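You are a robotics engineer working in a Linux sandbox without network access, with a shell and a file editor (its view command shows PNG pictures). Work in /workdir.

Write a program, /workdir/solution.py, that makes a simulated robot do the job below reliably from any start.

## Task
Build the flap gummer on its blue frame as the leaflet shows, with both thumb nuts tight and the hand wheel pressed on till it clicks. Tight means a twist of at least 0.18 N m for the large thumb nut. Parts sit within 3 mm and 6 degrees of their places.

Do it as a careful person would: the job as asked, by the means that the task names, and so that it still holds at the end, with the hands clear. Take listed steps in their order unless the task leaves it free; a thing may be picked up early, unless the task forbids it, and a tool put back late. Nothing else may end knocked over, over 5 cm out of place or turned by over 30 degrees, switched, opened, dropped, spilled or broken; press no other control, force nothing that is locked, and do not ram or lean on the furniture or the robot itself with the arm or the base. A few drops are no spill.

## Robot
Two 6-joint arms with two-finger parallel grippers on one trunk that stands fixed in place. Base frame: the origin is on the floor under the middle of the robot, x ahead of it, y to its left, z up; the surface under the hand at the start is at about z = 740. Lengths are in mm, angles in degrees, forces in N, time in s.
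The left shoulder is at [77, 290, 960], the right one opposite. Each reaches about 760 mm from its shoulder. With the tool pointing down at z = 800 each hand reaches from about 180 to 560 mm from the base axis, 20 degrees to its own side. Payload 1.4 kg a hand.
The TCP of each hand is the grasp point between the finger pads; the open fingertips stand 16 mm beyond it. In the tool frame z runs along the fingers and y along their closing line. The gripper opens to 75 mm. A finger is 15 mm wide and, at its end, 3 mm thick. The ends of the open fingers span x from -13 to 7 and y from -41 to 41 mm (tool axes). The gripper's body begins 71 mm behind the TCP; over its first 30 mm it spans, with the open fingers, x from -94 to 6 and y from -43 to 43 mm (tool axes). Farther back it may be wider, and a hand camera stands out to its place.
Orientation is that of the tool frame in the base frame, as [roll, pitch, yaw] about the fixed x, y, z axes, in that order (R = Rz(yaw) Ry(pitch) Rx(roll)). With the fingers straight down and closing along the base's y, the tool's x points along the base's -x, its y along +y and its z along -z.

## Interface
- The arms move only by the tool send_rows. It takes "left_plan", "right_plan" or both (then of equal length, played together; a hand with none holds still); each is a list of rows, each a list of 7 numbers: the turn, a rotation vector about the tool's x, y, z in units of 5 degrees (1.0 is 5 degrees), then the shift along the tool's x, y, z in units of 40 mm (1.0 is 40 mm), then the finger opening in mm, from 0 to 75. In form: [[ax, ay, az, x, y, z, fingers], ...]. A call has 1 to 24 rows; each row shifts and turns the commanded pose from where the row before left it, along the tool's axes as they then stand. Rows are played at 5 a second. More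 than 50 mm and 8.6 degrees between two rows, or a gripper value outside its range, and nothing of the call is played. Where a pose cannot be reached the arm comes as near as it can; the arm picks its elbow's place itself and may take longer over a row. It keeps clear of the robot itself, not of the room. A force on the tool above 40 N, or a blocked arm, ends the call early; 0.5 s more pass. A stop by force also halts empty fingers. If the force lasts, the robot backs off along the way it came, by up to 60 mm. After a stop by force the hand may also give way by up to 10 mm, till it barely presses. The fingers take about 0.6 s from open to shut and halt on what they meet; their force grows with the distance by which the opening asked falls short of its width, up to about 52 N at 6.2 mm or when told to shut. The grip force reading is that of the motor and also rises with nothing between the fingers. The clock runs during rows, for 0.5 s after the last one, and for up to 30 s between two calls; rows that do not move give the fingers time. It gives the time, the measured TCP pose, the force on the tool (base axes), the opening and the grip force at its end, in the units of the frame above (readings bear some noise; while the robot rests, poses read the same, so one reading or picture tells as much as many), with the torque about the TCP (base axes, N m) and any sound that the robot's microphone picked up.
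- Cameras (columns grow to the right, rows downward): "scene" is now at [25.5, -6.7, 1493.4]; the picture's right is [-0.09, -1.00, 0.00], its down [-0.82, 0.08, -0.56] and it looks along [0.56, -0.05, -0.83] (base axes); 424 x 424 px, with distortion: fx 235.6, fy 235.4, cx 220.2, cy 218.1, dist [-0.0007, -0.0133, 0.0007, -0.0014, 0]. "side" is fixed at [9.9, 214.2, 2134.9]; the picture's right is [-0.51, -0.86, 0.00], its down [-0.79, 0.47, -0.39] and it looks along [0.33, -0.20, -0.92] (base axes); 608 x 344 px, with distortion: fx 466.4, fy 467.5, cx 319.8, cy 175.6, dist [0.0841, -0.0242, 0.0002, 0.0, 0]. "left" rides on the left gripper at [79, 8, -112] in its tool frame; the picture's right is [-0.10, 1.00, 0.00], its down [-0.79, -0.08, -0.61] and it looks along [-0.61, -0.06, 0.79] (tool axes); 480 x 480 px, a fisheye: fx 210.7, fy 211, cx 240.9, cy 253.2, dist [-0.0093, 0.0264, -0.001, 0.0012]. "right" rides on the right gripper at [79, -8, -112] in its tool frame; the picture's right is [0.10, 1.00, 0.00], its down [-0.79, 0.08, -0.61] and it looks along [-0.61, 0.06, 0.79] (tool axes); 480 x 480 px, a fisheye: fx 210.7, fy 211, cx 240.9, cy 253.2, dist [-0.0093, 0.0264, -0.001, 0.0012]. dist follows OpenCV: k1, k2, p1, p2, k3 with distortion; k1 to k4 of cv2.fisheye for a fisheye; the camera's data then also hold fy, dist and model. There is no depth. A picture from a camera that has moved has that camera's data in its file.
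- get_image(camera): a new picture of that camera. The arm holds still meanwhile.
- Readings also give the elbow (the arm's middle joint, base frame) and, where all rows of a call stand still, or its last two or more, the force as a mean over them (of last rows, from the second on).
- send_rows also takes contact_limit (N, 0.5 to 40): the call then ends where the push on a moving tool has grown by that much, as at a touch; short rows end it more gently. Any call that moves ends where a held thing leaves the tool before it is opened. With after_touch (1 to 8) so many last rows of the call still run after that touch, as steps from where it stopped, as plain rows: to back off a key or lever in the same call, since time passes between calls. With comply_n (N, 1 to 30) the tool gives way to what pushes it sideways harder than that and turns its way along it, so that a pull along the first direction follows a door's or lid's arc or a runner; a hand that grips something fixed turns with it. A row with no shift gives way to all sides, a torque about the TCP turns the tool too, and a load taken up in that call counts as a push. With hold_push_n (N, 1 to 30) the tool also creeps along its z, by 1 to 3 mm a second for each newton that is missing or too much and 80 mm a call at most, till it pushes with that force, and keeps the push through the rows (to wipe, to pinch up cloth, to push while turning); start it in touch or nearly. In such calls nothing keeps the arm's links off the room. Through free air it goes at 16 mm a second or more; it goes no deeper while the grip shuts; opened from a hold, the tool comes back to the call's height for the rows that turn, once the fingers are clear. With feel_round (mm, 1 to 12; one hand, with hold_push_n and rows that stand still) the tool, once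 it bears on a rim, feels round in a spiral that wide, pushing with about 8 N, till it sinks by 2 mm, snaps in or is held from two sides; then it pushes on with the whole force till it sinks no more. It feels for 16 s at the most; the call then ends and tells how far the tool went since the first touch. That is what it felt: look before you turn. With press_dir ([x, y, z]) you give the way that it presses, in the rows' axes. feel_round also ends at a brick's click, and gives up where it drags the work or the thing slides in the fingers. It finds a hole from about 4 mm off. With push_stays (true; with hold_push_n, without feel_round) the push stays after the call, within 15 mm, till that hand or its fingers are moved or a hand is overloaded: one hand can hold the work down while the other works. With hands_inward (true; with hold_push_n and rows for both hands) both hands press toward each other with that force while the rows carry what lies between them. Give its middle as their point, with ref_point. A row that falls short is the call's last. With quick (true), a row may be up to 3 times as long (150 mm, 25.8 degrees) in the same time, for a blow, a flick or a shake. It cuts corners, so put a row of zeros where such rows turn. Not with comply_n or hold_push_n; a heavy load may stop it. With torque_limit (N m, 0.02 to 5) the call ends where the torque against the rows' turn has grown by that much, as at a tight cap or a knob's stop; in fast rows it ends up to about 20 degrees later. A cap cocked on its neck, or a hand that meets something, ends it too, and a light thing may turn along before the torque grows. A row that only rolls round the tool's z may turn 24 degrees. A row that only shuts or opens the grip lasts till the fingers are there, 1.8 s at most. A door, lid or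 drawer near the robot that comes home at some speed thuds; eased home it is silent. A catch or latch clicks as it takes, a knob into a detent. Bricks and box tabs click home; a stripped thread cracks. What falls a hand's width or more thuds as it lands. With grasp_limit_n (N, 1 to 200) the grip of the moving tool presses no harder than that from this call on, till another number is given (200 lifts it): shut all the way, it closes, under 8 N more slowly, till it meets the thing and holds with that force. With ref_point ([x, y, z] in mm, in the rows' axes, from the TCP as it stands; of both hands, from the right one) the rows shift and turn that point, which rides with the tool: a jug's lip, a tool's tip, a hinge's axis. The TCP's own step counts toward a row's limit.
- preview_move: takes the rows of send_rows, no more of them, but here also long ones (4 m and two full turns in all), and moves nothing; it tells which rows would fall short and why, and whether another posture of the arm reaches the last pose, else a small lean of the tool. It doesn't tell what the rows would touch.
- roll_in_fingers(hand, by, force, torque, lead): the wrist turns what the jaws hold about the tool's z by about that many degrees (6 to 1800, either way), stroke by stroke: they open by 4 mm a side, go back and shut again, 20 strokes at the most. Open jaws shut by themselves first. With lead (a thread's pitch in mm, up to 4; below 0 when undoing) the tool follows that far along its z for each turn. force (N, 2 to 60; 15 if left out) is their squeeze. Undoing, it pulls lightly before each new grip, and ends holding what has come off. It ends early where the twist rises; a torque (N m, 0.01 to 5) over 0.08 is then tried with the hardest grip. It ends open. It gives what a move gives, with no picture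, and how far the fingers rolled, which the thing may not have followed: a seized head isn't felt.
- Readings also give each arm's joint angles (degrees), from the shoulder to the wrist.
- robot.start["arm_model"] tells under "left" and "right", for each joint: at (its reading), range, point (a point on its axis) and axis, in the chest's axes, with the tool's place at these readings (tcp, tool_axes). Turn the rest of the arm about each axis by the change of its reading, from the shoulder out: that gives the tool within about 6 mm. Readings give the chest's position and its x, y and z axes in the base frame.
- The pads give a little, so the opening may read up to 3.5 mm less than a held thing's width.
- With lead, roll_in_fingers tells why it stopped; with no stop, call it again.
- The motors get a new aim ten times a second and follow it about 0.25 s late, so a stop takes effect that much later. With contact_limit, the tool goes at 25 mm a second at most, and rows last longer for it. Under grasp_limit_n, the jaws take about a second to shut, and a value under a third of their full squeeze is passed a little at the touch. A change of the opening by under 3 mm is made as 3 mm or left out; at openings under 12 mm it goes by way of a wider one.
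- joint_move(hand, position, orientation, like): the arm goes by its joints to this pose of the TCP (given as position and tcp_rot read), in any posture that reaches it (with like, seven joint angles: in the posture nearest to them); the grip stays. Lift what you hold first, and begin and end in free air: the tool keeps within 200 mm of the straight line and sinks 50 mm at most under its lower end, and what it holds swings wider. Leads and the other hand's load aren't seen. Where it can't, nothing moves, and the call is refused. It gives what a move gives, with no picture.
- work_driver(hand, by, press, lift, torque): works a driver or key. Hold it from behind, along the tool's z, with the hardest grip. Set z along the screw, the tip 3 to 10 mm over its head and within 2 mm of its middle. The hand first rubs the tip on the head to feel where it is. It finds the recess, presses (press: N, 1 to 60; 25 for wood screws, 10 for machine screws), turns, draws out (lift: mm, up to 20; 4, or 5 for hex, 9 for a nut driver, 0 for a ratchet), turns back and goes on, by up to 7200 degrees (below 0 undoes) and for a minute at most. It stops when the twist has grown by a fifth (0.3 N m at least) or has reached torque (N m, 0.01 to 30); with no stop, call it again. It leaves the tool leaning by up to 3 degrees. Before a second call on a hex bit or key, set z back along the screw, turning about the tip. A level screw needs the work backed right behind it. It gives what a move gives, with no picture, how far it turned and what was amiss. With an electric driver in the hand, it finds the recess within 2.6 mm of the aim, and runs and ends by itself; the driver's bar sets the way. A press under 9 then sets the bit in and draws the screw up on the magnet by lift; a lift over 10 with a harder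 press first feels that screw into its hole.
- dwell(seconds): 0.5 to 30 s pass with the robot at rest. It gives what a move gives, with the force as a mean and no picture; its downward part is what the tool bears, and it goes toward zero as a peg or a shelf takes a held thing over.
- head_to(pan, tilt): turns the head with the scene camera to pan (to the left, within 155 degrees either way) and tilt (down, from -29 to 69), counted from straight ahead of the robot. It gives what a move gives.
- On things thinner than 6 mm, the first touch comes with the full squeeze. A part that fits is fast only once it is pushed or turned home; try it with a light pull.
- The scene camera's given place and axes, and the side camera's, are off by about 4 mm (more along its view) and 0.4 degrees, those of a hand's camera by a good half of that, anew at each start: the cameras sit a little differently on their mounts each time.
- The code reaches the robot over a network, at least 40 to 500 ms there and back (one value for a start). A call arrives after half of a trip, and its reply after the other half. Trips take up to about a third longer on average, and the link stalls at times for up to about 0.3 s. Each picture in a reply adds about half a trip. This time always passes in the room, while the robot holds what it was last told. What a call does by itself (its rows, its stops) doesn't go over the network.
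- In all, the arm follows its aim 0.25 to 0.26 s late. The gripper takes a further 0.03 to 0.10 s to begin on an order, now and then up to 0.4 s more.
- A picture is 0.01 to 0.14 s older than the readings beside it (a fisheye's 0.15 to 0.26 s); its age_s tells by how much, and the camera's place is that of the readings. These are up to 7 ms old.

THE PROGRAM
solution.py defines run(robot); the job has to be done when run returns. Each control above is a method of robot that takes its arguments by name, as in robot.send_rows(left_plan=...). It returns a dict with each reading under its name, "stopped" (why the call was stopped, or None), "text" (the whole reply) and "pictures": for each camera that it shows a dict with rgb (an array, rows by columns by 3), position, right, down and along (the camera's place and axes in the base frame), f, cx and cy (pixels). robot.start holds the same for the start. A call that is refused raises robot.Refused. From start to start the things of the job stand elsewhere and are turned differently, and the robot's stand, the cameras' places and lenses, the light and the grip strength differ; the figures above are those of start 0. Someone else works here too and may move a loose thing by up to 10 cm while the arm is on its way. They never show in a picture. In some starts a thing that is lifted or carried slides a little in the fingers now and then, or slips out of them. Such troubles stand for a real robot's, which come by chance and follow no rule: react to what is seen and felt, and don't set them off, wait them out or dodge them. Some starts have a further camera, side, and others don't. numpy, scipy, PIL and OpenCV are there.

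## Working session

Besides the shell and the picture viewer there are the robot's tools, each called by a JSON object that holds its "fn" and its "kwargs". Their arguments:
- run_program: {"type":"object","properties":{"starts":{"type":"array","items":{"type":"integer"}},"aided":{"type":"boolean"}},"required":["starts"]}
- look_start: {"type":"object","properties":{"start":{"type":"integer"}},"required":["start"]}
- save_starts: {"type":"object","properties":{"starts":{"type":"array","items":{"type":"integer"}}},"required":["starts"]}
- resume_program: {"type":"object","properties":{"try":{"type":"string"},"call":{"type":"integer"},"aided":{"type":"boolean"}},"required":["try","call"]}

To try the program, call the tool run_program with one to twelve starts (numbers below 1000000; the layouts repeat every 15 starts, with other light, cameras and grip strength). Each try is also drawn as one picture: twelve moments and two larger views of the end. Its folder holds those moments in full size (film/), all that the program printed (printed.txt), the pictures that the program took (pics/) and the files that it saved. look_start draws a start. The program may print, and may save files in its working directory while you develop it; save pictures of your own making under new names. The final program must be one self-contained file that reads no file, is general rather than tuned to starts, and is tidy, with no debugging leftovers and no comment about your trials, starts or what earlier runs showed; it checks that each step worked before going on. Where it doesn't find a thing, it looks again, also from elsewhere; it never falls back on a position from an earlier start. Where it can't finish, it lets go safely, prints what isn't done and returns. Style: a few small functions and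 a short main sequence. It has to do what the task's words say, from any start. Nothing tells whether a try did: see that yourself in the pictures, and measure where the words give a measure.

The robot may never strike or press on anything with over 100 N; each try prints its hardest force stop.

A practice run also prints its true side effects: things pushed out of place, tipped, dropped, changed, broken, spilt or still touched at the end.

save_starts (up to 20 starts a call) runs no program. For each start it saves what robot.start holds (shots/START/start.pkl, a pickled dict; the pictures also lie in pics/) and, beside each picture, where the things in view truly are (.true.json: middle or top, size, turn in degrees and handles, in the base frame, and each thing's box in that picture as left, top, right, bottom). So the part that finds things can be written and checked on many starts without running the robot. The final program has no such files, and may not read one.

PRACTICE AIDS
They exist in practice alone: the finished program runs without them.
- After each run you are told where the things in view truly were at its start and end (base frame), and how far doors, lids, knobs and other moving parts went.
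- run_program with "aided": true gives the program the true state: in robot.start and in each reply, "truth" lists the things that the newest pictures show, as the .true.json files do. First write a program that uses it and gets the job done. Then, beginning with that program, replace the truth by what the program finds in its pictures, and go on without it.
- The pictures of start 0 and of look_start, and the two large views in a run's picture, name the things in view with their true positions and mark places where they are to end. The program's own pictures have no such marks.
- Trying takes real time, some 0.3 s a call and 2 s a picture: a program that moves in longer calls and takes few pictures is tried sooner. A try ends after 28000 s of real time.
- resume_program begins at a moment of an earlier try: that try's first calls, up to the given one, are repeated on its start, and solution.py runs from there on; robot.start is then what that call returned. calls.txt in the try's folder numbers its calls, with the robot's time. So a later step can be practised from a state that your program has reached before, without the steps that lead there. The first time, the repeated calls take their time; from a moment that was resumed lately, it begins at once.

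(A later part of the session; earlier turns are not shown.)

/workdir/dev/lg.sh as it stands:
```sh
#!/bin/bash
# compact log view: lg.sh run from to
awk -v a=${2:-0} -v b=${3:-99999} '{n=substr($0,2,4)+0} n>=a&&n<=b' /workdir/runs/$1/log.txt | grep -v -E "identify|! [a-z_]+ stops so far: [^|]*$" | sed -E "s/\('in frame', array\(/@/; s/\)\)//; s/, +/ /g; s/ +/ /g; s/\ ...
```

```bash
cd /workdir && cat src/g_handling.py src/j_fasten.py
```

```text
# ---------------------------------------------------------------- handling parts

class Work:
    """The robot's hands and what is known about the bench."""

    def __init__(self, robot):
        self.hands, self.frame = [Hand(robot, "left"), Hand(robot, "right")], Thing("frame", on_bench(0, 0, 0))
        self.things, self.bench, self.reserved, self.mishaps, self.lost, self.tours = [self.frame], None, [], [], [], 0

    @property
    def mounted(self):
        return [thing for thing in self.things if thing.on is self.frame]

    @property
    def loose(self):
        return [thing for thing in self.besides(self.frame) if thing.kind in KINDS and not thing.on]

    def besides(self, *things):
        return [thing for thing in self.things if thing not in things]

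    def forget(self, *parts):
        """Strikes out parts whose places are in doubt; they will be sought there first."""
        self.things = self.besides(*parts)
        self.lost += [(part.kind, part.place) for part in parts]

    def in_frame(self, part):
        return (inv(self.frame.pose) @ part.pose)[:3, 3]


def lifted(tool, height):
    return shift(z=height - tool[2, 3]) @ tool


def park(work, hand):
    joints = np.array([60 * hand.side, -25, 15, -10, 0, 0.0])
    if np.abs(hand.joints - joints).max() > 8:
        cross(work, hand, hand.tool_at(joints))


def travel(work, hand, goal):
    """Takes a hand up, over everything and down to a pose, once the other hand is out of the way."""
    park(work, work.hands[hand.side > 0])
    cross(work, hand, goal)


def cross(work, hand, goal):
    start, load = hand.pose, carry(hand.held.local, hand.held.shape.points[::9]) if hand.held else np.zeros((1, 3))
    for height in max(start[2, 3], goal[2, 3]) + np.arange(0, 260, 20):
        over = np.linspace(*(hand.nearest(lifted(tool, height)) for tool in (start, goal)), 24)
        points = np.hstack([hand.hull(over, max(hand.gap, hand.opening)), carry(hand.tool_at(over), load)])
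        low, inner = points[points[..., 2] < BENCH + 150], hand.tool_at(over)[:, :2, 3]
        midway = (norm(low[:, :2] - inner[0]) > 130) & (norm(low[:, :2] - inner[-1]) > 130)
        if (clearance(points, work.besides(hand.held)).min() > 18 and points[..., 2].min() > BENCH + 50
                and not (work.bench and work.bench.at(work.bench.strange, low[midway]).any())):
            break
    hand.glide([*hand.way(start, lifted(start, height)), *over, *hand.way(lifted(goal, height), goal)])
    hand.jump(hand.aim)


def track(work, view, thing, spread, reach=0, guess=None):
    """Fits a thing in a view near where it is thought to be."""
    kind, others = KINDS[thing.kind], work.besides(thing)
    guess, start = thing.pose if guess is None else guess, thing.pose
    spread = np.where(["roller" not in thing.kind, 1, kind.period, 1, 1, 1], spread, .01)
    try:
        if reach:
            guess = start = slide(view, thing.shape, guess, reach, others)[0]
        return refine(view, thing.shape, guess, spread, others, start=start)
    except Trouble:
        return Fit(view, guess, 0, None)


def see_frame(work, view, reach=0):
    frame = work.frame
    guess, fits = levelled("frame", frame.pose), []
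    for wider, yaw in ((reach, 0), (10, 0), (25, 0), *[(25 + yaw, s * yaw) for yaw in (5, 11, 17) for s in BOTH]):
        fits.append(track(work, view, frame, [1, 1, 3, 5, 5, 4], wider, guess @ pose(about("z", yaw))))
        if fits[-1].share > .38:
            break
    fit = max(fits, key=lambda fit: fit.share)
    if fit.share < .27:
        raise Trouble("the frame is not where it was")
    frame.put(fit.pose)


def see_held(work, view):
    """Measures how the held part lies in the fingers, which leave it free only along their pads. Of the wheel and
    of the small parts a picture tells neither the tilt nor the distance."""
    hand, part = view.hand, view.hand.held
    closing, start, fits = np.abs(part.local[1, :3]), part.local, []
    free = np.where([part.kind == "wheel", False, part.kind in SMALL], .04, 1)
    for tilt, along, down in ((0, 0, 0), (0, -5, 0), (0, 5, 0), (0, 0, 5), (0, 0, -5), (-12, 0, 0), (12, 0, 0)):
        slid = free * (along * np.cross(closing, UP) - down * UP)
        part.local = inv(PAD) @ pose(about("y", free.min() * tilt)) @ PAD @ start @ shift(*slid)
        fits.append(track(work, view, part, np.r_[.7 + 3 * free.min() * closing, free * (3 - 2.6 * closing)]))
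        if fits[0].share > .44:
            break
    fit = max(fits, key=lambda fit: fit.share * (1.5 if fit is fits[0] else 1))
    part.put(fit.pose, hand)
    if fit.share < .25:
        part.local = start
        raise Trouble(f"the {part.kind} is not in the fingers as it was")


def see_lying(work, hand, part, reach):
    """Measures where a part lies, and which way round."""
    view, flips = hand.look(), (0, 180) if KINDS[part.kind].period == 360 and reach > 9 else (0,)
    spread = in_axes(part.pose, [1, 1, 6, reach / 2 + 1, reach / 2 + 1, 2.5])
    fit = max((track(work, view, part, spread, reach, pose(about("z", flip) @ part.pose[:3, :3], part.place)) for flip in flips),
              key=lambda fit: fit.share)
    if fit.share < (.33 if norm((fit.pose - part.pose)[:2, 3]) < 25 else .45):
        raise Trouble(f"the {part.kind} is not where it was")
    part.put(fit.pose)


def along_sight(part, eye, rise):
    """Shifts a part along the line of sight, where a picture tells least, till it lies that much higher."""
    ray = part.place - eye
    part.put(shift(*ray * rise / ray[2]) @ part.pose, part.on)


def widest(work, part, tool, least, most):
    """The widest opening between these two that keeps the fingers well off all but the part."""
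    gaps, others = range(int(min(most, 75)), int(least), -4), work.besides(part)
    return next((gap for gap in gaps if clearance(carry(tool, finger_points(gap)), others) > 6), min(least, 75))


def shut_on(hand, part, width):
    hand.grip(0, KINDS[part.kind].squeeze)
    if abs(hand.gap - width + 1.5) > 4 or not hand.gripping:
        raise Trouble(f"the fingers did not get the {part.kind}")
    hand.held = part


def close_in(hand, part, goal):
    """Brings the open fingers around a part. Where they reach down to the bench, its level corrects the part's place."""
    def height(tool):
        return carry(tool, finger_points(round(hand.opening)))[:, 2].min() - part.corners[:, 2].min()

    eye, touch = hand.eye, height(goal()) < 1.5
    for _ in range(2):
        hand.move(shift(z=6 * touch) @ goal(), .3)
        hand.settle(goal(), goal()[:3, 3], np.array([2, 2, 2, 1.5, 1.5, 1.2]), touch, 3)
        if touch:
            hand.dip(hand.pose[:3, 3], height(hand.pose) + 8)
            along_sight(part, eye, height(hand.pose) - 1.7)
        if not touch or norm((hand.pose - goal())[:3, 3]) < 3.5:
            return


def pick(work, part, leg):
    """Takes a part up, unless it turns out to lie so differently that a new plan is due."""
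    hand, grasp, expected = leg.hand, leg.grasp, part.pose
    approach = inv(part.pose) @ leg.source @ grasp.tool

    def goal():
        return pose((levelled(part.kind, part.pose) @ approach)[:3, :3], (part.pose @ approach)[:3, 3])

    hand.opening = 75
    travel(work, hand, shift(z=75) @ goal())
    see_lying(work, hand, part, 20)
    off = difference(expected, part.pose)
    if norm(off[:3]) > 12 or norm(off[3:]) > 15 or hand.margin(goal()) < .5:
        part.put(levelled(part.kind, part.pose))
        return False
    hand.opening = widest(work, part, goal(), leg.opening, min(grasp.width + 36, grasp.width * 3.6))
    try:
        hand.move(shift(z=part.corners[:, 2].max() + 22 - goal()[2, 3]) @ goal(), .6)
        see_lying(work, hand, part, 0)
    except Trouble:
        hand.move(shift(z=75) @ goal())
        see_lying(work, hand, part, 0)
    close_in(hand, part, goal)
    off = difference(hand.pose, goal()) * [0, 1, 0, 1, 0, 1]
    shut_on(hand, part, grasp.width)
    part.put(hand.pose @ nudge(off) @ inv(grasp.tool), hand)
    hand.move(shift(z=35) @ hand.pose, .6)
    return True


def draw_nearer(work, part):
    """Presses the shut fingertips on a part that lies too far off, or on the trough's floor, and slides it inward,
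    partly along its length, and mostly so if it is narrow enough to topple."""
    hand = min(work.hands, key=lambda hand: norm(hand.shoulder - part.place))
    inward, sizes = unit((hand.shoulder - part.place) * [1, 1, 0]), np.ptp(part.shape.corners, axis=0)
    axis = part.pose[:3, sizes.argmax()] * [1, 1, 0]
    axis *= np.sign(axis @ inward) * (sizes.max() > 50 and KINDS[part.kind].period > 0)
    way, swing = unit(inward + axis * (3.5 if sizes[2] > sizes[:2].min() else 1)), np.degrees(np.arctan2(-inward[1], -inward[0]))

    def tools(turns):
        spot = np.r_[(part.corners.mean(0) + axis * sizes.max() / 4)[:2], part.corners[:, 2].max() + 2]
        return pose(turns, spot - (part.kind == "trough") * (21 * UP + 8 * inward)) @ shift(z=-16)

    turns = np.array([about("z", swing) @ about("y", -tilt) @ about("z", spin) @ DOWN
                      for tilt in range(0, 62, 3) for spin in range(-110, 111, 10)])
    costs = strain(hand, tools(turns), 30) + 20 * turns[:, 2, 2]
    costs = [cost + crowding(hand, tool, 0, work.besides(part), 1) if np.isfinite(cost) else cost
             for cost, tool in zip(costs, tools(turns))]
    if not np.isfinite(min(costs)):
        raise Trouble(f"the {part.kind} is out of reach")
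    hand.opening, turned = 75, turns[np.argmin(costs)]
    travel(work, hand, shift(z=80) @ tools(turned))
    see_lying(work, hand, part, 20)
    hand.grip(0)
    lower(hand, shift(z=6) @ tools(turned))
    tip = (hand.pose @ shift(z=16))[:3, 3]
    hand.dip(tip, 14)
    part.put(part.pose, hand)
    hand.lead = hand.give(hand.joints, tip, 2 * way - 4 * UP)
    for stage in line(hand.pose, shift(*way * (40 if part.kind == "table" else 60)) @ hand.pose, 20):
        hand.move(stage, .15, False)
    part.put(levelled(part.kind, part.pose))
    release(hand)
    hand.grip(75)
    see_lying(work, hand, part, 30)


def holding(hand, where):
    """The tool's pose that brings the held part to where."""
    return where @ inv(hand.held.local)


def release(hand, away=50 * UP, opening=None):
    """Stops pushing, opens the fingers and takes them away."""
    hand.lead, hand.held = np.zeros(6), None
    hand.grip(hand.opening, hand.squeeze)
    hand.grip(opening or min(75, hand.gap + 20))
    hand.move(shift(*away) @ hand.pose, .5, False)


def let_go(work, hand, on=None, away=40 * UP):
    part = hand.held
    part.put(part.pose, on)
    release(hand, away, widest(work, part, hand.pose, hand.gap + 8, hand.gap + 22))


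def lower(hand, goal, free=True):
    """Goes to a pose in short stages, each of which makes up for the error of the one before."""
    for stage in line(hand.pose, goal, 24):
        hand.move(stage, .3, free)


def set_down(work, hand, where, anyhow=False):
    """Sets the held part on the bench, unless it meets something well above it."""
    part = hand.held
    travel(work, hand, holding(hand, shift(z=30) @ where))
    with contextlib.suppress(Trouble):
        see_held(work, hand.look())
    lower(hand, holding(hand, shift(z=8) @ where))
    hand.move(holding(hand, shift(z=-7) @ where), .2, False)
    if part.place[2] > where[2, 3] + 14 and not anyhow:
        work.bench.bare = work.bench.bare > work.bench.covered([part.corners], 30)
        raise Trouble(f"something is in the way of the {part.kind}")
    let_go(work, hand)
    part.put(levelled(part.kind, part.pose))


def line_up(work, hand, where, dip):
    """Brings the held part to a pose in the frame's axes, by what the camera sees of both."""
    turns = min(1.5, 45 / hand.held.shape.radius)
    for _ in range(2):
        view, before = hand.look(), hand.joints
        see_held(work, view)
        see_frame(work, view)
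        goal = work.frame.pose @ where
        hand.settle(holding(hand, goal), goal[:3, 3], np.array([1.2, 1.2, turns, .6, .6, .6]), dip)
        if np.abs(hand.joints - before).max() < .7:
            break


def enter(work, hand, seat, gate, depth=5):
    """Lines the held part up over the mouth of a fit and lowers it in; tries to either side if it catches."""
    part, mouth = hand.held, shift(z=gate - seat[2, 3]) @ seat
    for ahead, aside in ((0, 0), (0, 0), (1.5, 0), (-1.5, 0), (0, 1.2), (0, -1.2), (3, 0), (-3, 0)):
        lower(hand, holding(hand, work.frame.pose @ shift(z=7) @ mouth))
        sight = unit((part.place - hand.eye) @ work.frame.pose[:3, :3] * [1, 1, 0])
        line_up(work, hand, shift(*ahead * sight + aside * np.cross(UP, sight)) @ mouth, True)
        hand.dip(part.place, work.in_frame(part)[2] - gate + 12)
        high = work.in_frame(part)[2] - gate
        if high < max(-depth, seat[2, 3] + 2.5 - gate):
            return
        if part.kind in SMALL and abs(high) < 3.5:
            along_sight(part, hand.eye, -high)
    raise Trouble(f"the {part.kind} does not go in")


def arrive(work, hand, where):
    """Brings the held part to a pose in the frame's axes, from afar."""
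    travel(work, hand, holding(hand, work.frame.pose @ where))
    view = hand.look()
    see_held(work, view)
    see_frame(work, view, 12)


def sink(work, hand, seat):
    """Lowers the held part along its guides. One that jams is held loosely, so that it can right itself."""
    part, level, kind = hand.held, seat[2, 3], KINDS[hand.held.kind]
    for squeeze in (kind.squeeze, 7 + 3 * kind.weight):
        hand.squeeze = squeeze
        lower(hand, holding(hand, work.frame.pose @ shift(z=-5) @ seat), False)
        if work.in_frame(part)[2] < level + 2.5:
            return True
    if work.in_frame(part)[2] > level + max(5, .6 * (kind.gates[-1] - level)):
        hand.squeeze = kind.squeeze
        raise Trouble(f"the {part.kind} sticks on its way down")
    return False


def see_mounted(work, view, part, seat, heights):
    """Looks for a part at these heights over its seat. Gives by how much it is turned and shifted, if it shows."""
    see_frame(work, view)
    fits = []
    for height in heights:
        part.put(work.frame.pose @ shift(z=height) @ seat, work.frame)
        fits.append(track(work, view, part, [2, 2, 2, 1.2, 1.2, 2]))
    fit = max(fits, key=lambda fit: fit.share + .1 * (fit is fits[0]))
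    part.put(work.frame.pose @ seat, work.frame)
    return np.r_[difference(part.pose, fit.pose)[:3], (fit.pose - part.pose)[:3, 3]] if fit.share > .22 else None


def mount(work, hand, seat):
    """Lowers the held part to its seat and lets go of it; if it does not sit well, takes it again and starts over."""
    part, frame, width = hand.held, work.frame, hand.gap + 1
    gates, level = KINDS[part.kind].gates, seat[2, 3]
    arrive(work, hand, shift(z=gates[0] + 30 - level) @ seat)
    for last in (False, False, False, True):
        local, sunk = part.local, False
        try:
            for gate in gates:
                enter(work, hand, seat, gate)
            local, sunk = part.local, sink(work, hand, seat)
        except Trouble:
            if hand.gripping:
                raise
        let_go(work, hand, frame, (gates[0] + 15 - level) * UP)
        off = see_mounted(work, hand.look(), part, seat, (0, 6, 12, 20, 30))
        if off is None and not sunk:
            break
        if off is None or norm(off[:3]) < 4 and norm(off[3:]) < 5.5 or sunk and last:
            return
        lower(hand, frame.pose @ shift(z=max(0, off[5])) @ seat @ inv(local))
        shut_on(hand, part, width)
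        part.on, part.local = hand, local
    raise Trouble(f"the {part.kind} does not sit at its place")


# ---------------------------------------------------------------- thumb nuts and hand wheel

# The twist, in N m, that counts as tight: well over what is asked, since the joints' friction is in the reading.
TIGHT = .36


def sweep(hand, axis, tool):
    """The tool's poses in a clockwise turn about the z axis of a pose, as far as the arm follows."""
    tools = axis @ pose(about("z", -np.arange(0, 240, 5))) @ inv(axis) @ tool
    return tools[:max(2, np.argmin(np.r_[strain(hand, tools, 5) < 9, False]))]


def longest_sweep(hand, axis):
    """The longest turn with the fingers around a nut; a slight tilt keeps the wrist over the stud."""
    sweeps = [(sweep(hand, axis, axis @ pose(about("z", yaw) @ about("y", -tilt) @ DOWN, 6 * UP) @ PAD), tilt)
              for yaw in range(0, 360, 5) for tilt in (0, 6, 12, 20, 30)]
    return max(sweeps, key=lambda item: len(item[0]) - abs(item[1] - 12) / 4)[0]


def twist(hand, tools):
    """Turns what the fingers hold, pressing lightly. Gives the torque at the end."""
    hand.lead = hand.give(hand.joints, tools[0, :3, 3], -4 * UP)
    hand.glide(hand.joints_for(tools[1:]), 1.25, False)
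    hand.lead = np.zeros(6)
    return hand.reply[hand.name + "_wrist_torque"][2]


def tighten(hand, tools):
    """Turns the nut with a firm grip, a little at a time, till it is tight or the stroke ends."""
    hand.grip(0)
    return any(twist(hand, tools[first:first + 13]) > TIGHT for first in range(0, len(tools) - 1, 12))


def screw_on(work, hand, seat):
    """Sets the held nut on its stud and turns it, stroke by stroke, till it is tight."""
    nut, frame, gate = hand.held, work.frame, KINDS["nut"].gates[0]
    arrive(work, hand, shift(z=gate + 30 - seat[2, 3]) @ seat)
    with contextlib.suppress(Trouble):
        enter(work, hand, seat, gate, 1.9)
        twist(hand, sweep(hand, pose(place=nut.place), hand.pose))
    if hand.gripping and work.in_frame(nut)[2] > gate - 1.5:
        raise Trouble("the nut does not go on its stud")
    let_go(work, hand, frame, 30 * UP)
    stroke, height = inv(frame.pose) @ longest_sweep(hand, frame.pose @ seat), 6.5
    travel(work, hand, shift(z=35) @ frame.pose @ stroke[0])
    see_frame(work, hand.look(), 10)
    hand.opening = 45
    lower(hand, frame.pose @ stroke[0])
    for _ in range(1400 // len(stroke)):
        off = see_mounted(work, hand.look(), nut, seat, (height, 0, 3, 7))
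        if off is None:
            raise Trouble("the nut is not on its stud")
        height, tools = off[5], frame.pose @ stroke
        hand.settle(tools[0], nut.place, np.array([2, 2, 4, 1.2, 1.2, 2]), tries=2)
        if height > 3:
            hand.grip(0, 20)
            twist(hand, tools)
        elif tighten(hand, tools):
            return release(hand)
        hand.grip(45)
        hand.glide(hand.joints_for(tools[norm(hand.joints_for(tools) - hand.joints).argmin()::-1]), 1.25)
        hand.jump(hand.aim)
    raise Unfinished("the nut does not get tight")


def push_home(hand, goal, way):
    """Pushes what the fingers hold along a direction, harder and harder, till it snaps in."""
    start, hand.heard = pose(goal[:3, :3], hand.pose[:3, 3]), ""
    for force in range(4, 33, 4):
        hand.lead = hand.give(hand.joints, hand.held.place, force * way)
        hand.move(shift(*way * ((hand.pose - start)[:3, 3] @ way + 2)) @ start, .1, False)
        if "snap" in hand.heard or "click" in hand.heard:
            return True
    return False


def feel_height(work, hand, seat):
    """Lets the held wheel's hub down on the shaft's end, which tells how high it truly is."""
    wheel, resting = hand.held, shift(6, 0, 12.2) @ seat
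    lower(hand, holding(hand, work.frame.pose @ shift(z=15) @ resting))
    line_up(work, hand, resting, True)
    for _ in range(4):
        before = wheel.place[2]
        hand.dip(wheel.place, 10)
        if before - wheel.place[2] < 4.5:
            return along_sight(wheel, hand.eye, resting[2, 3] - work.in_frame(wheel)[2])
    raise Trouble("the wheel's hub does not meet the shaft")


def thread(work, hand, seat):
    """Rubs the held wheel's hub up and down the shaft's end; tells whether it slid over it."""
    wheel, frame = hand.held, work.frame
    for out, rise in ((19, 18), (18, 0)):
        lower(hand, holding(hand, frame.pose @ shift(out, 0, rise) @ seat))
    hand.settle(holding(hand, frame.pose @ shift(17) @ seat), wheel.place, np.array([1.5, 1.5, 1.5, .6, .6, .6]))
    for aside, rise in ((0, 0), (0, 0), (0, 5), (0, -5), (0, 8), (0, -8), (2, 7), (-2, -7), (-2, 7), (2, -7), (0, 0)):
        hand.lead = hand.give(hand.joints, wheel.place, -3 * frame.pose[:3, 0])
        out = work.in_frame(wheel)[0] - seat[0, 3]
        hand.move(holding(hand, frame.pose @ shift(min(out - 2, 13), aside, rise) @ seat), .06, False)
        if (off := work.in_frame(wheel) - seat[:3, 3])[0] < 9:
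            return norm(off[1:]) < 5
    return False


def press_on(work, hand, seat):
    """Slides the held hand wheel on to the roller's shaft and presses till it clicks."""
    frame = work.frame
    arrive(work, hand, shift(25, 0, 35) @ seat)
    for _ in range(4):
        with contextlib.suppress(Trouble):
            feel_height(work, hand, seat)
            if thread(work, hand, seat) and push_home(hand, holding(hand, frame.pose @ seat), -frame.pose[:3, 0]):
                return let_go(work, hand, frame, frame.pose[:3, :3] @ [30, 0, 30])
        if not hand.gripping:
            break
        hand.lead = np.zeros(6)
        for rise in (work.in_frame(hand.held)[2] - seat[2, 3], 30):
            lower(hand, holding(hand, frame.pose @ shift(22, 0, rise) @ seat), False)
    raise Trouble("the hand wheel does not click")
```

```bash
cd /workdir && cat src/f_planning.py src/k_main.py src/h_survey.py
```

```text
# ---------------------------------------------------------------- planning

Grasp = collections.namedtuple("Grasp", "tool width length cost")
Leg = collections.namedtuple("Leg", "hand grasp opening source target")
PAD = shift(2, 0, -9)


def clearance(points, things):
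    """How far each set of points keeps from the things and the robot's mount, which count as solid down to the bench."""
    gaps = np.full(points.shape[:-1], 25.0)
    for thing in [*things, Thing("mount", on_bench(0, 0, 0))]:
        shape, where, corners = thing.shape, thing.pose, thing.corners
        near = ((points > corners.min(0) - [25, 25, 200]) & (points < corners.max(0) + 25)).all(-1)
        if near.any():
            normals = shape.normals @ where[:3, :3].T
            offsets = shape.offsets + normals @ where[:3, 3] + 1e3 * (normals[:, 2] < -.3)
            outside = points[near].astype(np.float32) @ normals.T.astype(np.float32) - offsets.astype(np.float32)
            gaps[near] = np.minimum(gaps[near], np.maximum.reduceat(outside, shape.first, 1).min(1))
    return gaps.min(-1)


@functools.lru_cache
def grasps(kind):
    """The ways to hold a part: the tool's pose in the part's axes, and how far from their pads the fingers still
    flank it. Those at 45 degrees also suit a fallen part."""
    found, tip, size = [], finger(1, 0)[0].corners, SHAPES[kind].high
    flips = (0, 180) if KINDS[kind].period == 360 else (0,)
    tilts = (*range(-50, 51, 10), -45, 45, 53, 56, 59, *([-135, 135] if kind == "block" else []))
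    for axis, width, height, lowest, reach, across in KINDS[kind].grips:
        half = size[int(axis == "x")]
        for flip, tilt in itertools.product(flips, tilts):
            offs = {-reach: 5, reach: 5, 0: 0} | ({3 - half: 12} if tilt >= 50 and "roller" not in kind else {})
            for off, cost in offs.items():
                tool = pose(about("y", -tilt) @ DOWN, (off, across, height)) @ PAD
                x, _, z = carry(tool, tip).T
                beyond = max(0, (x * np.sign(tilt)).max() - half + .5) * np.sign(tilt) * (tilt % 90 == 45)
                raised = max(0, lowest - z.min()) if abs(tilt) < 90 else min(0, size[2] - .5 - z.max())
                tool = shift(-beyond, 0, raised) @ tool
                x, _, z = carry(tool, finger_points(0)).T
                length = np.abs(x[z < size[2] + 2].clip(-half, half) - off).max()
                if length < half or not across:
                    tool = pose(about("z", flip + 90 * (axis == "x"))) @ tool
                    found.append(Grasp(tool, width, length, cost + across / 10))
    return found


def strain(hand, tools, rise):
    """How awkward it is for an arm to take these poses and to rise straight up from them."""
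    tilts = np.degrees(np.arccos(-tools[..., 2, 2].clip(-1, 1)))
    costs, able = np.full(tilts.shape, np.inf), tilts < 62
    margins = np.minimum(hand.margin(tools[able]), hand.margin(shift(z=rise) @ tools[able]))
    stretch = np.maximum(-46 - hand.joints_for(tools[able])[..., 2], 0)
    costs[able] = np.where(margins > 1.5, 8 * np.exp(-np.abs(margins) / 8) + stretch / 2, np.inf)
    return costs + (tilts / 40) ** 2


def yielding(hand, tool, force):
    """How far the command has to lead the tool for it to exert a force, as a cost; too long a lead stops the arm."""
    joints = hand.joints_for(tool)
    led = joints + hand.give(joints, tool[:3, 3], force)
    lead = norm((hand.tool_at(led) - tool)[:3, 3])
    return lead / 15 if lead < 120 and (led > LOWEST).all() and (led < HIGHEST).all() else np.inf


def crowding(hand, tool, gap, things, least):
    """How near the hand comes to the things and the bench at this pose, as a cost."""
    hull = hand.hull(hand.joints_for(tool), gap)
    heights = hull[:, 2] - BENCH
    room = min(clearance(hull, things), np.where(norm(hull - tool[:3, 3]) < 60, 10 * heights + 20, heights - 1).min())
    return 5 * np.exp(-room / 3) if room > least else np.inf


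def unlucky(work, tools):
    """A cost for poses like those of earlier mishaps."""
    alikes = [(np.abs((tools - tool)[..., :2, :]) < [.3, .3, .3, 40]).all((-1, -2)) for tool in work.mishaps]
    return 4 * sum(alikes, np.zeros(tools.shape[:-2]))


class Station:
    """Places at which a part may rest, with what it costs to have each hand and grasp there. The fingers open by
    play on each side. A part that really lies askew to a place is turned into it as they shut."""

    def __init__(self, work, kind, places, things, rise=30, play=8, least=2, really=None):
        self.hands, self.grasps, self.things, self.least = work.hands, grasps(kind), things, least
        self.poses = np.reshape(places, (-1, 1, 4, 4)) @ symmetries(kind)
        self.tools = self.poses[:, :, None] @ np.array([grasp.tool for grasp in self.grasps])
        widths, lengths = np.transpose([(grasp.width, grasp.length) for grasp in self.grasps])
        extra, pads = 0, self.tools @ inv(PAD)
        if really is not None:
            back = (really @ inv(places))[:, None, None]
            askew, off = np.arccos(back[..., 0, 0].clip(-1, 1)), norm((back @ pads - pads)[..., :2, 3])
            widths = widths / np.cos(askew) + 2 * lengths * np.tan(askew) + 2 * off
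            extra = np.where((widths < 68) & (off < 8), 25 * askew + off, np.inf)
        self.openings = np.broadcast_to(np.minimum(widths + 2 * play, 75), self.tools.shape[:3])
        self.costs = np.array([strain(hand, self.tools, rise) for hand in self.hands]) + extra + unlucky(work, self.tools)
        self.checked = np.zeros(self.costs.shape, bool)

    def best(self):
        """The cost for each place and each pair of hand and grasp."""
        return np.hstack(self.costs.min(2))

    def check(self, place, pair):
        """Gives the part's best pose for this pair, the opening, and whether the cost already included the crowding."""
        side, grasp = divmod(pair, len(self.grasps))
        at = side, place, self.costs[side, place, :, grasp].argmin(), grasp
        known, self.checked[at] = self.checked[at], True
        if not known:
            self.costs[at] += crowding(self.hands[side], self.tools[at[1:]], self.openings[at[1:]], self.things, self.least)
        return self.poses[at[1:3]], self.openings[at[1:]], known


def route(*stations):
    """The cheapest way of a part through these stations, as its cost and its legs."""
    hands, ways = stations[0].hands, stations[0].grasps
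    price = np.tile([grasp.cost for grasp in ways], len(hands)) + 8
    for _ in range(800):
        totals, choices = np.zeros(1), []
        for here, there in zip(stations, stations[1:]):
            holding = totals[:, None] + here.best() + price
            arriving = holding.min(0) + there.best()
            totals = arriving.min(1)
            choices.insert(0, (here, there, holding.argmin(0), arriving.argmin(1)))
        if not np.isfinite(totals.min()):
            break
        place, legs, sure = totals.argmin(), [], True
        for here, there, origins, pairs in choices:
            pair, (side, grasp) = pairs[place], divmod(pairs[place], len(ways))
            (target, _, a), (source, opening, b) = there.check(place, pair), here.check(origins[pair], pair)
            place, sure = origins[pair], sure and a and b
            legs.insert(0, Leg(hands[side], ways[grasp], opening, source, target))
        if sure:
            return totals.min(), legs
    return np.inf, []


def start_station(work, part):
    """Where a part lies, also as turned about its middle or, if it is long, about an end."""
    yaws = [] if "roller" in part.kind or not KINDS[part.kind].period else [-15, 15, -30, 30, -42, 42]
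    pivots = carry(part.pose, [(x, 0, 0) for x in (0, -75, 75) if abs(x) < part.shape.high[0]])
    places = [pose(about("z", yaw), pivot) @ shift(*-pivot) @ part.pose for yaw in yaws for pivot in pivots]
    return Station(work, part.kind, np.array([part.pose, *places]), work.besides(part), really=part.pose)


def seat_station(work, kind, where, things):
    """A part's seat. It is best seen from above and in the usual grip; a nut needs room to turn, the wheel a firm push."""
    rise = max(KINDS[kind].gates, default=0) + 12 + BENCH - where[2, 3]
    station = Station(work, kind, where, things, max(rise, 25), 3, -2)
    if kind == "nut":
        arcs = np.cumprod([np.roll(station.costs < 9, i, 2) for i in range(14)], 0).sum(0) + .01
        station.costs += 20 / arcs + 200 / arcs.max((2, 3), keepdims=True) - 220 / 14
    sight = station.tools[..., :3, :3] @ (inv(PAD) - work.hands[0].mount)[:3, 3]
    slant = norm(sight[..., :2]) / np.maximum(-sight[..., 2], 1)
    station.costs += 8 * np.clip(slant - .7, 0, 3) if kind in SMALL else 3 * np.clip(slant - 1.5, 0, 3) * (kind != "wheel")
    station.costs += [0 if grasp.width == KINDS[kind].grips[0].width else 10 if kind in SMALL else np.inf for grasp in station.grasps]
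    for at in np.argwhere(np.isfinite(station.costs)) if kind == "wheel" else ():
        station.costs[tuple(at)] += yielding(work.hands[at[0]], station.tools[tuple(at[1:])], -28 * where[:3, 2])
    return station


def free_station(work, part, ways):
    """Free places on the bench at which a part may be set down in these stances."""
    bench, shape, places = work.bench, part.shape, []
    room = bench.room([*work.reserved, *(thing.corners for thing in work.besides(part))])
    reach = np.min([norm(bench.places - hand.shoulder[:2]) for hand in work.hands], 0)
    merit = np.where(room > 20 + shape.high[:2].min(), np.minimum(room - shape.radius, 45) - np.abs(reach - 390) / 6, -np.inf)
    while len(places) < 36 and merit.max() > -150:
        places.append(bench.places.reshape(-1, 2)[merit.argmax()])
        merit[norm(bench.places - places[-1]) < 50] = -np.inf
    poses = [on_bench(*place, yaw) @ shift(z=-carry(way, shape.corners)[:, 2].min()) @ way
             for place in places for way in ways for yaw in range(0, KINDS[part.kind].period or 1, 30)]
    poses = [where for where in poses if bench.at(room, carry(where, shape.points[::5])).min() > 20]
    return Station(work, part.kind, poses or [on_bench(2000, 0, 0)], work.besides(part))


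def plan(work, part, goal, direct=True):
    """The cost and the legs that take a part to its goal, straight or by way of free places."""
    source = start_station(work, part)
    routes = [route(source, goal) if direct else (np.inf, [])]
    if routes[0][0] > 21 and "roller" not in part.kind:
        upright = free_station(work, part, stances(part.kind)[:1])
        first = free_station(work, part, stances(part.kind)[1:3]) if part.pose[2, 2] < -.5 else upright
        routes += [route(source, first, goal)]
        routes += [route(source, first, upright, goal)] if routes[1][0] > 36 else []
    return min(routes, key=lambda item: item[0])


# ---------------------------------------------------------------- the job

TRIES = 14


def recover(work, part, trouble, leg=None):
    """After a mishap: puts a part that is still held back where it came from, or else looks for it."""
    print(f"Trying again, since {trouble}.")
    hand, place = min(work.hands, key=lambda hand: hand.pose[2, 3]), part.place
    hand.lead = np.zeros(6)
    work.mishaps.append(hand.pose)
    if hand.held and hand.gripping:
        with contextlib.suppress(Trouble):
            hand.move(shift(z=max(0, BENCH + 150 - part.corners[:, 2].min())) @ hand.pose, .5, False)
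            return set_down(work, hand, leg.source, True)
    work.forget(part)
    release(hand)
    search(work, part.kind, place)


def take_along(work, part, legs):
    """Takes a part along the first of its legs, to a free place or to its seat; tells whether it got there."""
    leg = legs[0]
    seat = inv(work.frame.pose) @ leg.target
    try:
        if not pick(work, part, leg):
            return False
        if len(legs) > 1:
            set_down(work, leg.hand, leg.target)
        else:
            {"nut": screw_on, "wheel": press_on}.get(part.kind, mount)(work, leg.hand, seat)
        return True
    except Trouble as trouble:
        recover(work, part, trouble, leg)
        return False


def set_aside(work, part, site):
    """Moves a part to a free place from which it is easily mounted once the frame stands at this site."""
    for _ in range(3):
        legs = plan(work, part, seat_station(work, part.kind, site @ dict(STEPS)[part.kind], []), False)[1]
        if not legs or take_along(work, part, legs) or part not in work.things:
            return


def advance(work, kind, seat, attempt):
    """Brings the handiest part of a kind one move nearer to its seat; tells whether it is mounted."""
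    plans = [(*plan(work, part, seat_station(work, kind, work.frame.pose @ seat, work.besides(part))), part)
             for part in work.loose if part.kind == kind]
    if not plans:
        return take_stock(work, kind)
    _, legs, part = min(plans, key=lambda item: item[0])
    far = min(norm((hand.shoulder - part.place)[:2]) for hand in work.hands) > 600 and "roller" not in kind
    if far and route(*[start_station(work, part)] * 2)[0] > (30 if kind in ("cap", "nut", "trough") and attempt < 3 else 70):
        try:
            return draw_nearer(work, part)
        except Trouble as trouble:
            return recover(work, part, trouble)
    if not legs:
        raise Unfinished(f"the {kind} cannot be brought to its place")
    return take_along(work, part, legs) and len(legs) == 1


def deliver(work, kind, seat):
    for attempt in range(TRIES):
        with contextlib.suppress(Trouble):
            if advance(work, kind, seat, attempt):
                return
    raise Unfinished(f"the {kind} could not be fitted")


def withdraw(work, hand):
    """Sets down what the hand still holds, and takes it out of the way."""
    with contextlib.suppress(Trouble):
        if hand.held:
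            set_down(work, hand, levelled(hand.held.kind, hand.held.pose), True)
        hand.opening = 75
        park(work, hand)


def run(robot):
    work, steps = Work(robot), list(STEPS)
    try:
        take_stock(work, "brass roller")
        bring_frame(work)
        while steps:
            deliver(work, *steps[0])
            del steps[0]
    except (Trouble, Unfinished, robot.Refused) as reason:
        print(f"Stopping, since {reason}. Not fitted: {', '.join(kind for kind, _ in steps)}.")
    for hand in sorted(work.hands, key=lambda hand: hand.pose[2, 3]):
        withdraw(work, hand)


# ---------------------------------------------------------------- looking over the bench

# Where the left hand looks from, and mirrored the right: swing and reach from the shoulder, tilt and turn of the tool.
TOUR = [(110, 340, 15, 0), (90, 300, 5, -20), (75, 440, 30, 0), (50, 330, 10, 30), (40, 470, 35, -10), (15, 330, 10, 0),
        (10, 480, 35, 45), (-10, 330, 5, 50), (-20, 480, 40, -10), (-25, 400, 20, -60), (-45, 470, 40, 20), (-55, 330, 10, -30)]


def glance(work, hand, swing, reach, tilt, spin):
    """A view from high over the bench."""
    around = about("z", swing)
    travel(work, hand, pose(around @ about("z", spin) @ about("y", -tilt) @ DOWN, hand.shoulder + around @ [reach, 0, -35]))
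    return hand.look()


def look_at(work, place):
    """Views of a place from two sides, by the nearer hand."""
    hand = min(work.hands, key=lambda hand: norm(hand.shoulder - place))
    x, y, _ = place - hand.shoulder
    swing, reach = np.degrees(np.arctan2(y, x)), np.clip(np.hypot(x, y) - 40, 260, 570)
    return [glance(work, hand, swing + s * 2500 / reach, reach, (reach - 260) / 7, -s * 25) for s in BOTH]


def find_frame(work, views):
    """Finds the frame, and with its help the errors of the arms."""
    for hand in work.hands:
        align_camera(hand, [view for view in views if view.hand is hand][:8])
    fits = frame_fits(views, work.mounted)
    work.frame.put(levelled("frame", fits[0].pose))
    calibrate(work.hands, [(work.frame, fits)])
    return [(work.frame, fits)]


def look_closer(work, tops, found):
    """Goes through the weak sightings and the unexplained spots for what is still missing."""
    bench, ways = work.bench, {kind: stances(kind)[:None if work.mishaps or work.tours > 1 else 1] for kind in KINDS}
    work.things = things = work.besides(*[part for part in work.loose if part.shape.radius < 45 and bench.around(part.corners) < .7])
    found = found + [identify(tops, kind, place, things, ways[kind]) for kind in KINDS if missing(things, kind)
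                     for place in bench.spots(tops, things) + [place for lost, place in work.lost if lost == kind][-5:]]
    tried, visited = [], [np.zeros(3)]
    for support, kind, fits in sorted(found, key=lambda item: -item[0]):
        new = newcomer(things, kind, fits)
        if new and support > .15 and len(visited) < 8 and min(norm(hand.shoulder - new.place) for hand in work.hands) < 840:
            if norm(visited - new.place).min() > 60:
                visited.append(new.place)
                tops += [TopView(view) for view in look_at(work, new.place)]
            share, _, fits = identify(tops, kind, new.place, things, ways[kind])
            tried.append((share * min(1, bench.around(new.corners) + .3) ** 2, kind, fits))
            add_things(things, tried, .42)
    add_things(things, tried, .3)


def survey(work):
    """Looks over the whole bench and finds all that is not yet mounted."""
    views, aside = [], (0, 8, -8)[work.tours % 3]
    work.tours += 1
    for hand in work.hands:
        hand.opening = 75
        views += [glance(work, hand, (swing + aside) * hand.side, reach, tilt, (spin + 2 * aside) * hand.side)
                  for swing, reach, tilt, spin in TOUR]
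    seen, tops = find_frame(work, views), [TopView(view) for view in views]
    work.forget(*work.loose)
    things, work.bench = work.things, Bench(tops, work.frame)
    found = sightings(tops, work.bench, [kind for kind in KINDS if missing(things, kind) and kind != "brass roller"], things)
    calibrate(work.hands, seen + add_things(things, found, .45) + add_furniture(tops, things))
    work.bench.account_for(tops, things)
    look_closer(work, tops, found)
    add_furniture(tops, work.things)
    work.bench.account_for(tops, work.things)


def take_stock(work, kind):
    """Surveys the bench, each time from other places, till a loose part of this kind is found."""
    for _ in range(3):
        with contextlib.suppress(Trouble):
            survey(work)
            if any(part.kind == kind for part in work.loose):
                return
    raise Unfinished(f"the {kind} is not to be found")


def search(work, kind, place):
    """Looks for a lost part around a place."""
    tops = [TopView(view) for view in look_at(work, place)]
    places = [spot for spot in (place, *work.bench.spots(tops, work.things)) if norm((spot - place)[:2]) < 220]
    found = [identify(tops, kind, spot, work.things, stances(kind)) for spot in places]
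    add_things(work.things, found + sightings(tops, work.bench, [kind], work.things), .38)
```

```bash
cd /workdir && N=80 W=170 dev/lg.sh 023_start55 387 470
```

```text
387 fit frame 0.54 moved [0.2 0 0.1 0.5 1 -0.1] z 1.4 
387 fit brass roller 0.53 moved [0 -0.2 0 -0.8 0.1 -1] @[0 -0.2 0 -0.8 15.2 53.5] TRUE [8.3 15.3] foot 32 tilt 90
387 fit brass roller 0.53 moved [0 -0.5 -0.1 -0.6 1.5 -6.3] @[0 -0.5 0.1 -0.6 15.2 54.1] TRUE [8.3 15.3] foot 32 tilt 90
387 fit brass roller 0.36 moved [0 0.1 0.1 2 -0.5 1.3] @[0 0.1 0 2 15.2 67.8] TRUE [8.3 15.3] foot 32 tilt 90
387 fit brass roller 0.38 moved [0 1.1 0.1 2.9 -0.1 0.4] @[0 1 -0.2 2.9 15.4 74.9] TRUE [8.3 15.3] foot 32 tilt 90
387 fit brass roller 0.36 moved [0 -1.5 -0.4 -0.7 2.2 -7.4] @[0 -1.5 0 -0.7 15.6 76.8] TRUE [8.3 15.3] foot 32 tilt 90
387 see_mounted [0 -0.2 0 0.2 -0.8 -1] 
387 mount 
387 CHECKPOINT 4
387 plan wiper 17.8 l w8.2 t20 c0 [290 136]>[347 114] q[-47 43 -1 -30 13 -43] 
391 fit wiper 0.89 moved [0.8 -0.4 0.1 1.7 0.7 -0.5] z -0.5 
391 fit wiper 0.52 moved [-0.1 -2.6 -179.9 22.5 -23.7 -0.3] z -0.3 
393 fit wiper 0.81 moved [0.8 -0.7 0 -0.1 -0.1 0.5] z -0.1 
394 settle 0 calls left [0.1 -0.2 0 0.8 -0.4 -0.5]
395 grip 0/200 -> 7.4 57.9 z 30.2 F [1.7 -0.5 -0.5]
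396 pick True 
400 fit wiper 0.81 moved [1.4 1 0.2 0.9 0.6 -2.2] @[1.1 1.3 -0.2 -0.9 53.6 134.1] TRUE [-3.2 42.7] foot 132 tilt 0
400 fit frame 0.46 moved [0.4 -0.6 0 4.6 3.2 1.5] z 2.9 
401 lower off [-0.3 -0.1 0 0 0.2 0.2] 
402 fit wiper 0.74 moved [-1.2 6.9 0.5 0.1 -1 8.1] @[-1.4 7 0.4 0.2 52 117.9] TRUE [1.7 45] foot 107 tilt 2
402 fit frame 0.55 moved [-0.2 0.2 -0.2 -1.2 -0.5 0] z 2.9 
406 settle 4 calls left [-0.6 -0.1 0.2 0.4 -0.4 0]
407 fit wiper 0.81 moved [1.2 -2.3 -0.4 1.6 1.1 -5.6] @[-3.6 2.1 -0.5 -4.7 48.4 135.7] TRUE [-6.1 41.6] foot 126 tilt 6
407 fit frame 0.54 moved [0.1 -0.1 0 0.8 0 0.2] z 3.0 
413 settle 6 calls left [-0.4 -0.8 -0.3 -0.5 -0.1 0]
414 dip 41.5 went 29.7 F [-0.5 2.1 3.3]
415 lower off [1.4 -0.8 -0.1 -2 -2.3 2.7] 
416 fit wiper 0.64 moved [0.4 4.5 -0.2 -4.4 0.2 -3] @[1.6 5.3 0.5 -5.6 56.4 103.7] TRUE [-3.5 48.7] foot 94 tilt 5
416 fit frame 0.57 moved [0.1 0.1 0.2 0.4 -0.4 1] z 4.0 
417 settle 1 calls left [1.2 1.2 0.3 0.1 0.1 0]
418 fit wiper 0.79 moved [0.1 0.4 0 0 0 0.3] @[-1.9 2.4 -0.4 -1.6 52 109.6] TRUE [0.8 42.9] foot 107 tilt 4
418 fit frame 0.53 moved [0.1 0.2 -0.4 -1.3 0.7 -0.6] z 3.4 
419 settle 1 calls left [1.2 0.9 0.2 0 0 0]
420 dip 19.4 went 8.2 F [-2.4 3.6 2.7]
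421 lower off [0.2 0.3 0.2 -0.9 -0.8 1.1] 
422 fit wiper 0.67 moved [-0.2 0.7 -0.1 -0.4 -0.2 1.1] @[0.1 0.4 -0.1 -0.5 54 109.7] TRUE [1.6 46] foot 107 tilt 2
422 fit frame 0.57 moved [-0.3 -0.3 0 0.2 0 0.7] z 4.1 
425 settle 3 calls left [0.2 -0.5 0 -0.4 -0.2 0]
426 dip 17.5 went 2.7 F [-1.5 1.5 4.7]
427 lower off [0.1 0.1 0 -0.3 0.8 0.2] 
428 fit wiper 0.73 moved [-0.2 4 0.2 -0.2 -0.3 5.9] @[-0.1 3.9 0.3 -0.3 52.3 115.6] TRUE [0.6 45.9] foot 106 tilt 2
428 fit frame 0.57 moved [0.2 0.1 0.2 1.5 -0.7 0.2] z 4.3 
430 settle 2 calls left [0.7 0.8 0.2 0.2 0.3 0]
431 fit wiper 0.73 moved [0.3 -2.7 -0.4 1.2 0.5 -4.8] @[-2.4 -0.1 -0.6 -1.5 50 112.9] TRUE [-0.1 41.9] foot 107 tilt 5
431 fit frame 0.55 moved [-0.2 -0.1 -0.1 -0.7 0.1 -0.3] z 4.0 
433 settle 2 calls left [-0.8 0.6 0.1 0.1 -0.6 0]
434 dip 21.9 went 3.7 F [-0.8 0.9 5.8]
435 lower off [0.2 -0.1 0 0.4 -1.6 0.3] 
436 fit wiper 0.67 moved [-0.1 0 0 -1.2 -0.2 0.5] @[0 0.2 0.1 -0.8 54.8 110.4] TRUE [0.6 46.9] foot 104 tilt 3
436 fit frame 0.57 moved [0.2 -0.1 0.1 1.1 0 -0] z 4.0 
442 settle 6 calls left [0 -0.3 0.1 0.6 0.3 -0]
443 dip 18.4 went 0.3 F [-1.8 -0.2 6.1]
444 lower off [-0.6 -0.8 -0.3 -2.3 1.1 -0.9] 
445 fit wiper 0.74 moved [0 2.5 0.3 0.8 -0.1 3.1] @[-0.6 3.3 0.2 -2 51.7 112.6] TRUE [-1.3 43.8] foot 103 tilt 3
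445 fit frame 0.57 moved [-0.1 0.1 0.1 -0.2 -0.4 0.2] z 4.1 
448 settle 3 calls left [0.4 0.6 -0.2 -0.2 -0.2 0]
449 fit wiper 0.75 moved [0.1 -3.2 -0.3 0.7 0.3 -4.5] @[-2.1 -1.1 -0.1 -1.6 51.8 111.1] TRUE [0.8 42.9] foot 104 tilt 5
449 fit frame 0.56 moved [0.1 0.2 -0.3 -2 1.1 -0.2] z 4.0 
451 settle 2 calls left [-0.9 -0.6 0 0 -0.4 0]
452 dip 17.5 went 0.3 F [-3.2 1.9 6.0]
453 lower off [0 -0.2 0 -2.6 0.1 0.9] 
454 fit wiper 0.67 moved [-0.1 0.6 0.1 -0.1 -0.2 0.3] @[-0.1 0.7 0.1 -1.9 52.9 108.2] TRUE [-1.4 45.8] foot 104 tilt 2
454 fit frame 0.56 moved [-0.2 -0.1 0.2 1.3 -0.6 0.5] z 4.5 
456 settle 2 calls left [0.3 -1 -0.1 0.3 -0.2 0]
457 dip 16.5 went 0.4 F [-2.2 3.9 4.3]
458 lower off [-0.3 -0.1 -0.2 -1.3 2.1 0.8] 
459 fit wiper 0.78 moved [0.1 0 0 -0.6 0 1.7] @[-0.3 0.1 0 -1.3 51.1 110.3] TRUE [-0.3 43.9] foot 103 tilt 3
459 fit frame 0.54 moved [0.1 0 0.2 0.8 -0.2 -0.4] z 4.1 
465 settle 6 calls left [-1.1 -0.5 0 0.7 0.6 0]
466 dip 20.2 went 0.1 F [-0.5 -1.7 7.5]
466 enter TROUBLE the wiper does not go in
466 mount TROUBLE the wiper does not go in
466 PRINT Trying again since the wiper does not go in.
```

```bash
cd /workdir && cat dev/show.py && C=0 G=4 S=420 ./py dev/show.py 023_start55 400 402 407 416 418 422 428 436
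```

```text
# show.py RUN n... : overlays of the fits at these calls -> /tmp/o.png ; env C=0 no crop, K=kind
from replay import *
import sys,json,os
def looks(run):
    D=calls(run);pics=sorted((f for f in glob.glob(f'/workdir/runs/{run}/pics/*.png') if not os.path.basename(f).startswith('000')),key=lambda f:int(os.path.basename(f).split('_')[0]))
    L=[d for d in D if d[0]=='look'];pics=pics[len(pics)-len(L):] if len(pics)>len(L) else pics
    return D,{l[1]:(l,p) for l,p in zip(L,pics)}
def mkview(l,p,H={}):
    c=json.load(open(p[:-4]+'.json'));c['rgb']=cv2.imread(p)[...,::-1];c.setdefault('f',c.get('fx'));h=fake(l[2],l[6]);h.joints,h.gap,h.offsets=l[3:6];return View(c,h)
if __name__=='__main__':
    D,L=looks(sys.argv[1]);ims=[];size=int(os.environ.get('S',480))
    for n in map(int,sys.argv[2:]):
        n=max(k for k in L if k<=n);v=mkview(*L[n]);F={d[7]:d for d in D if d[0]=='fit' and d[1]==n and d[7]==os.environ.get('K',d[7])}
        im=overlay(v,[(SHAPES[k],d[9],[Thing(*t) for t in d[12]]) for k,d in F.items()],size/480,os.environ.get('C','1')=='1',size).copy();cv2.putText(im,str(n),(5,20),0,.7,(255,255,0),2);ims.append(im)
    save('/tmp/o.png',grid(ims,int(os.environ.get('G',3))))
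```

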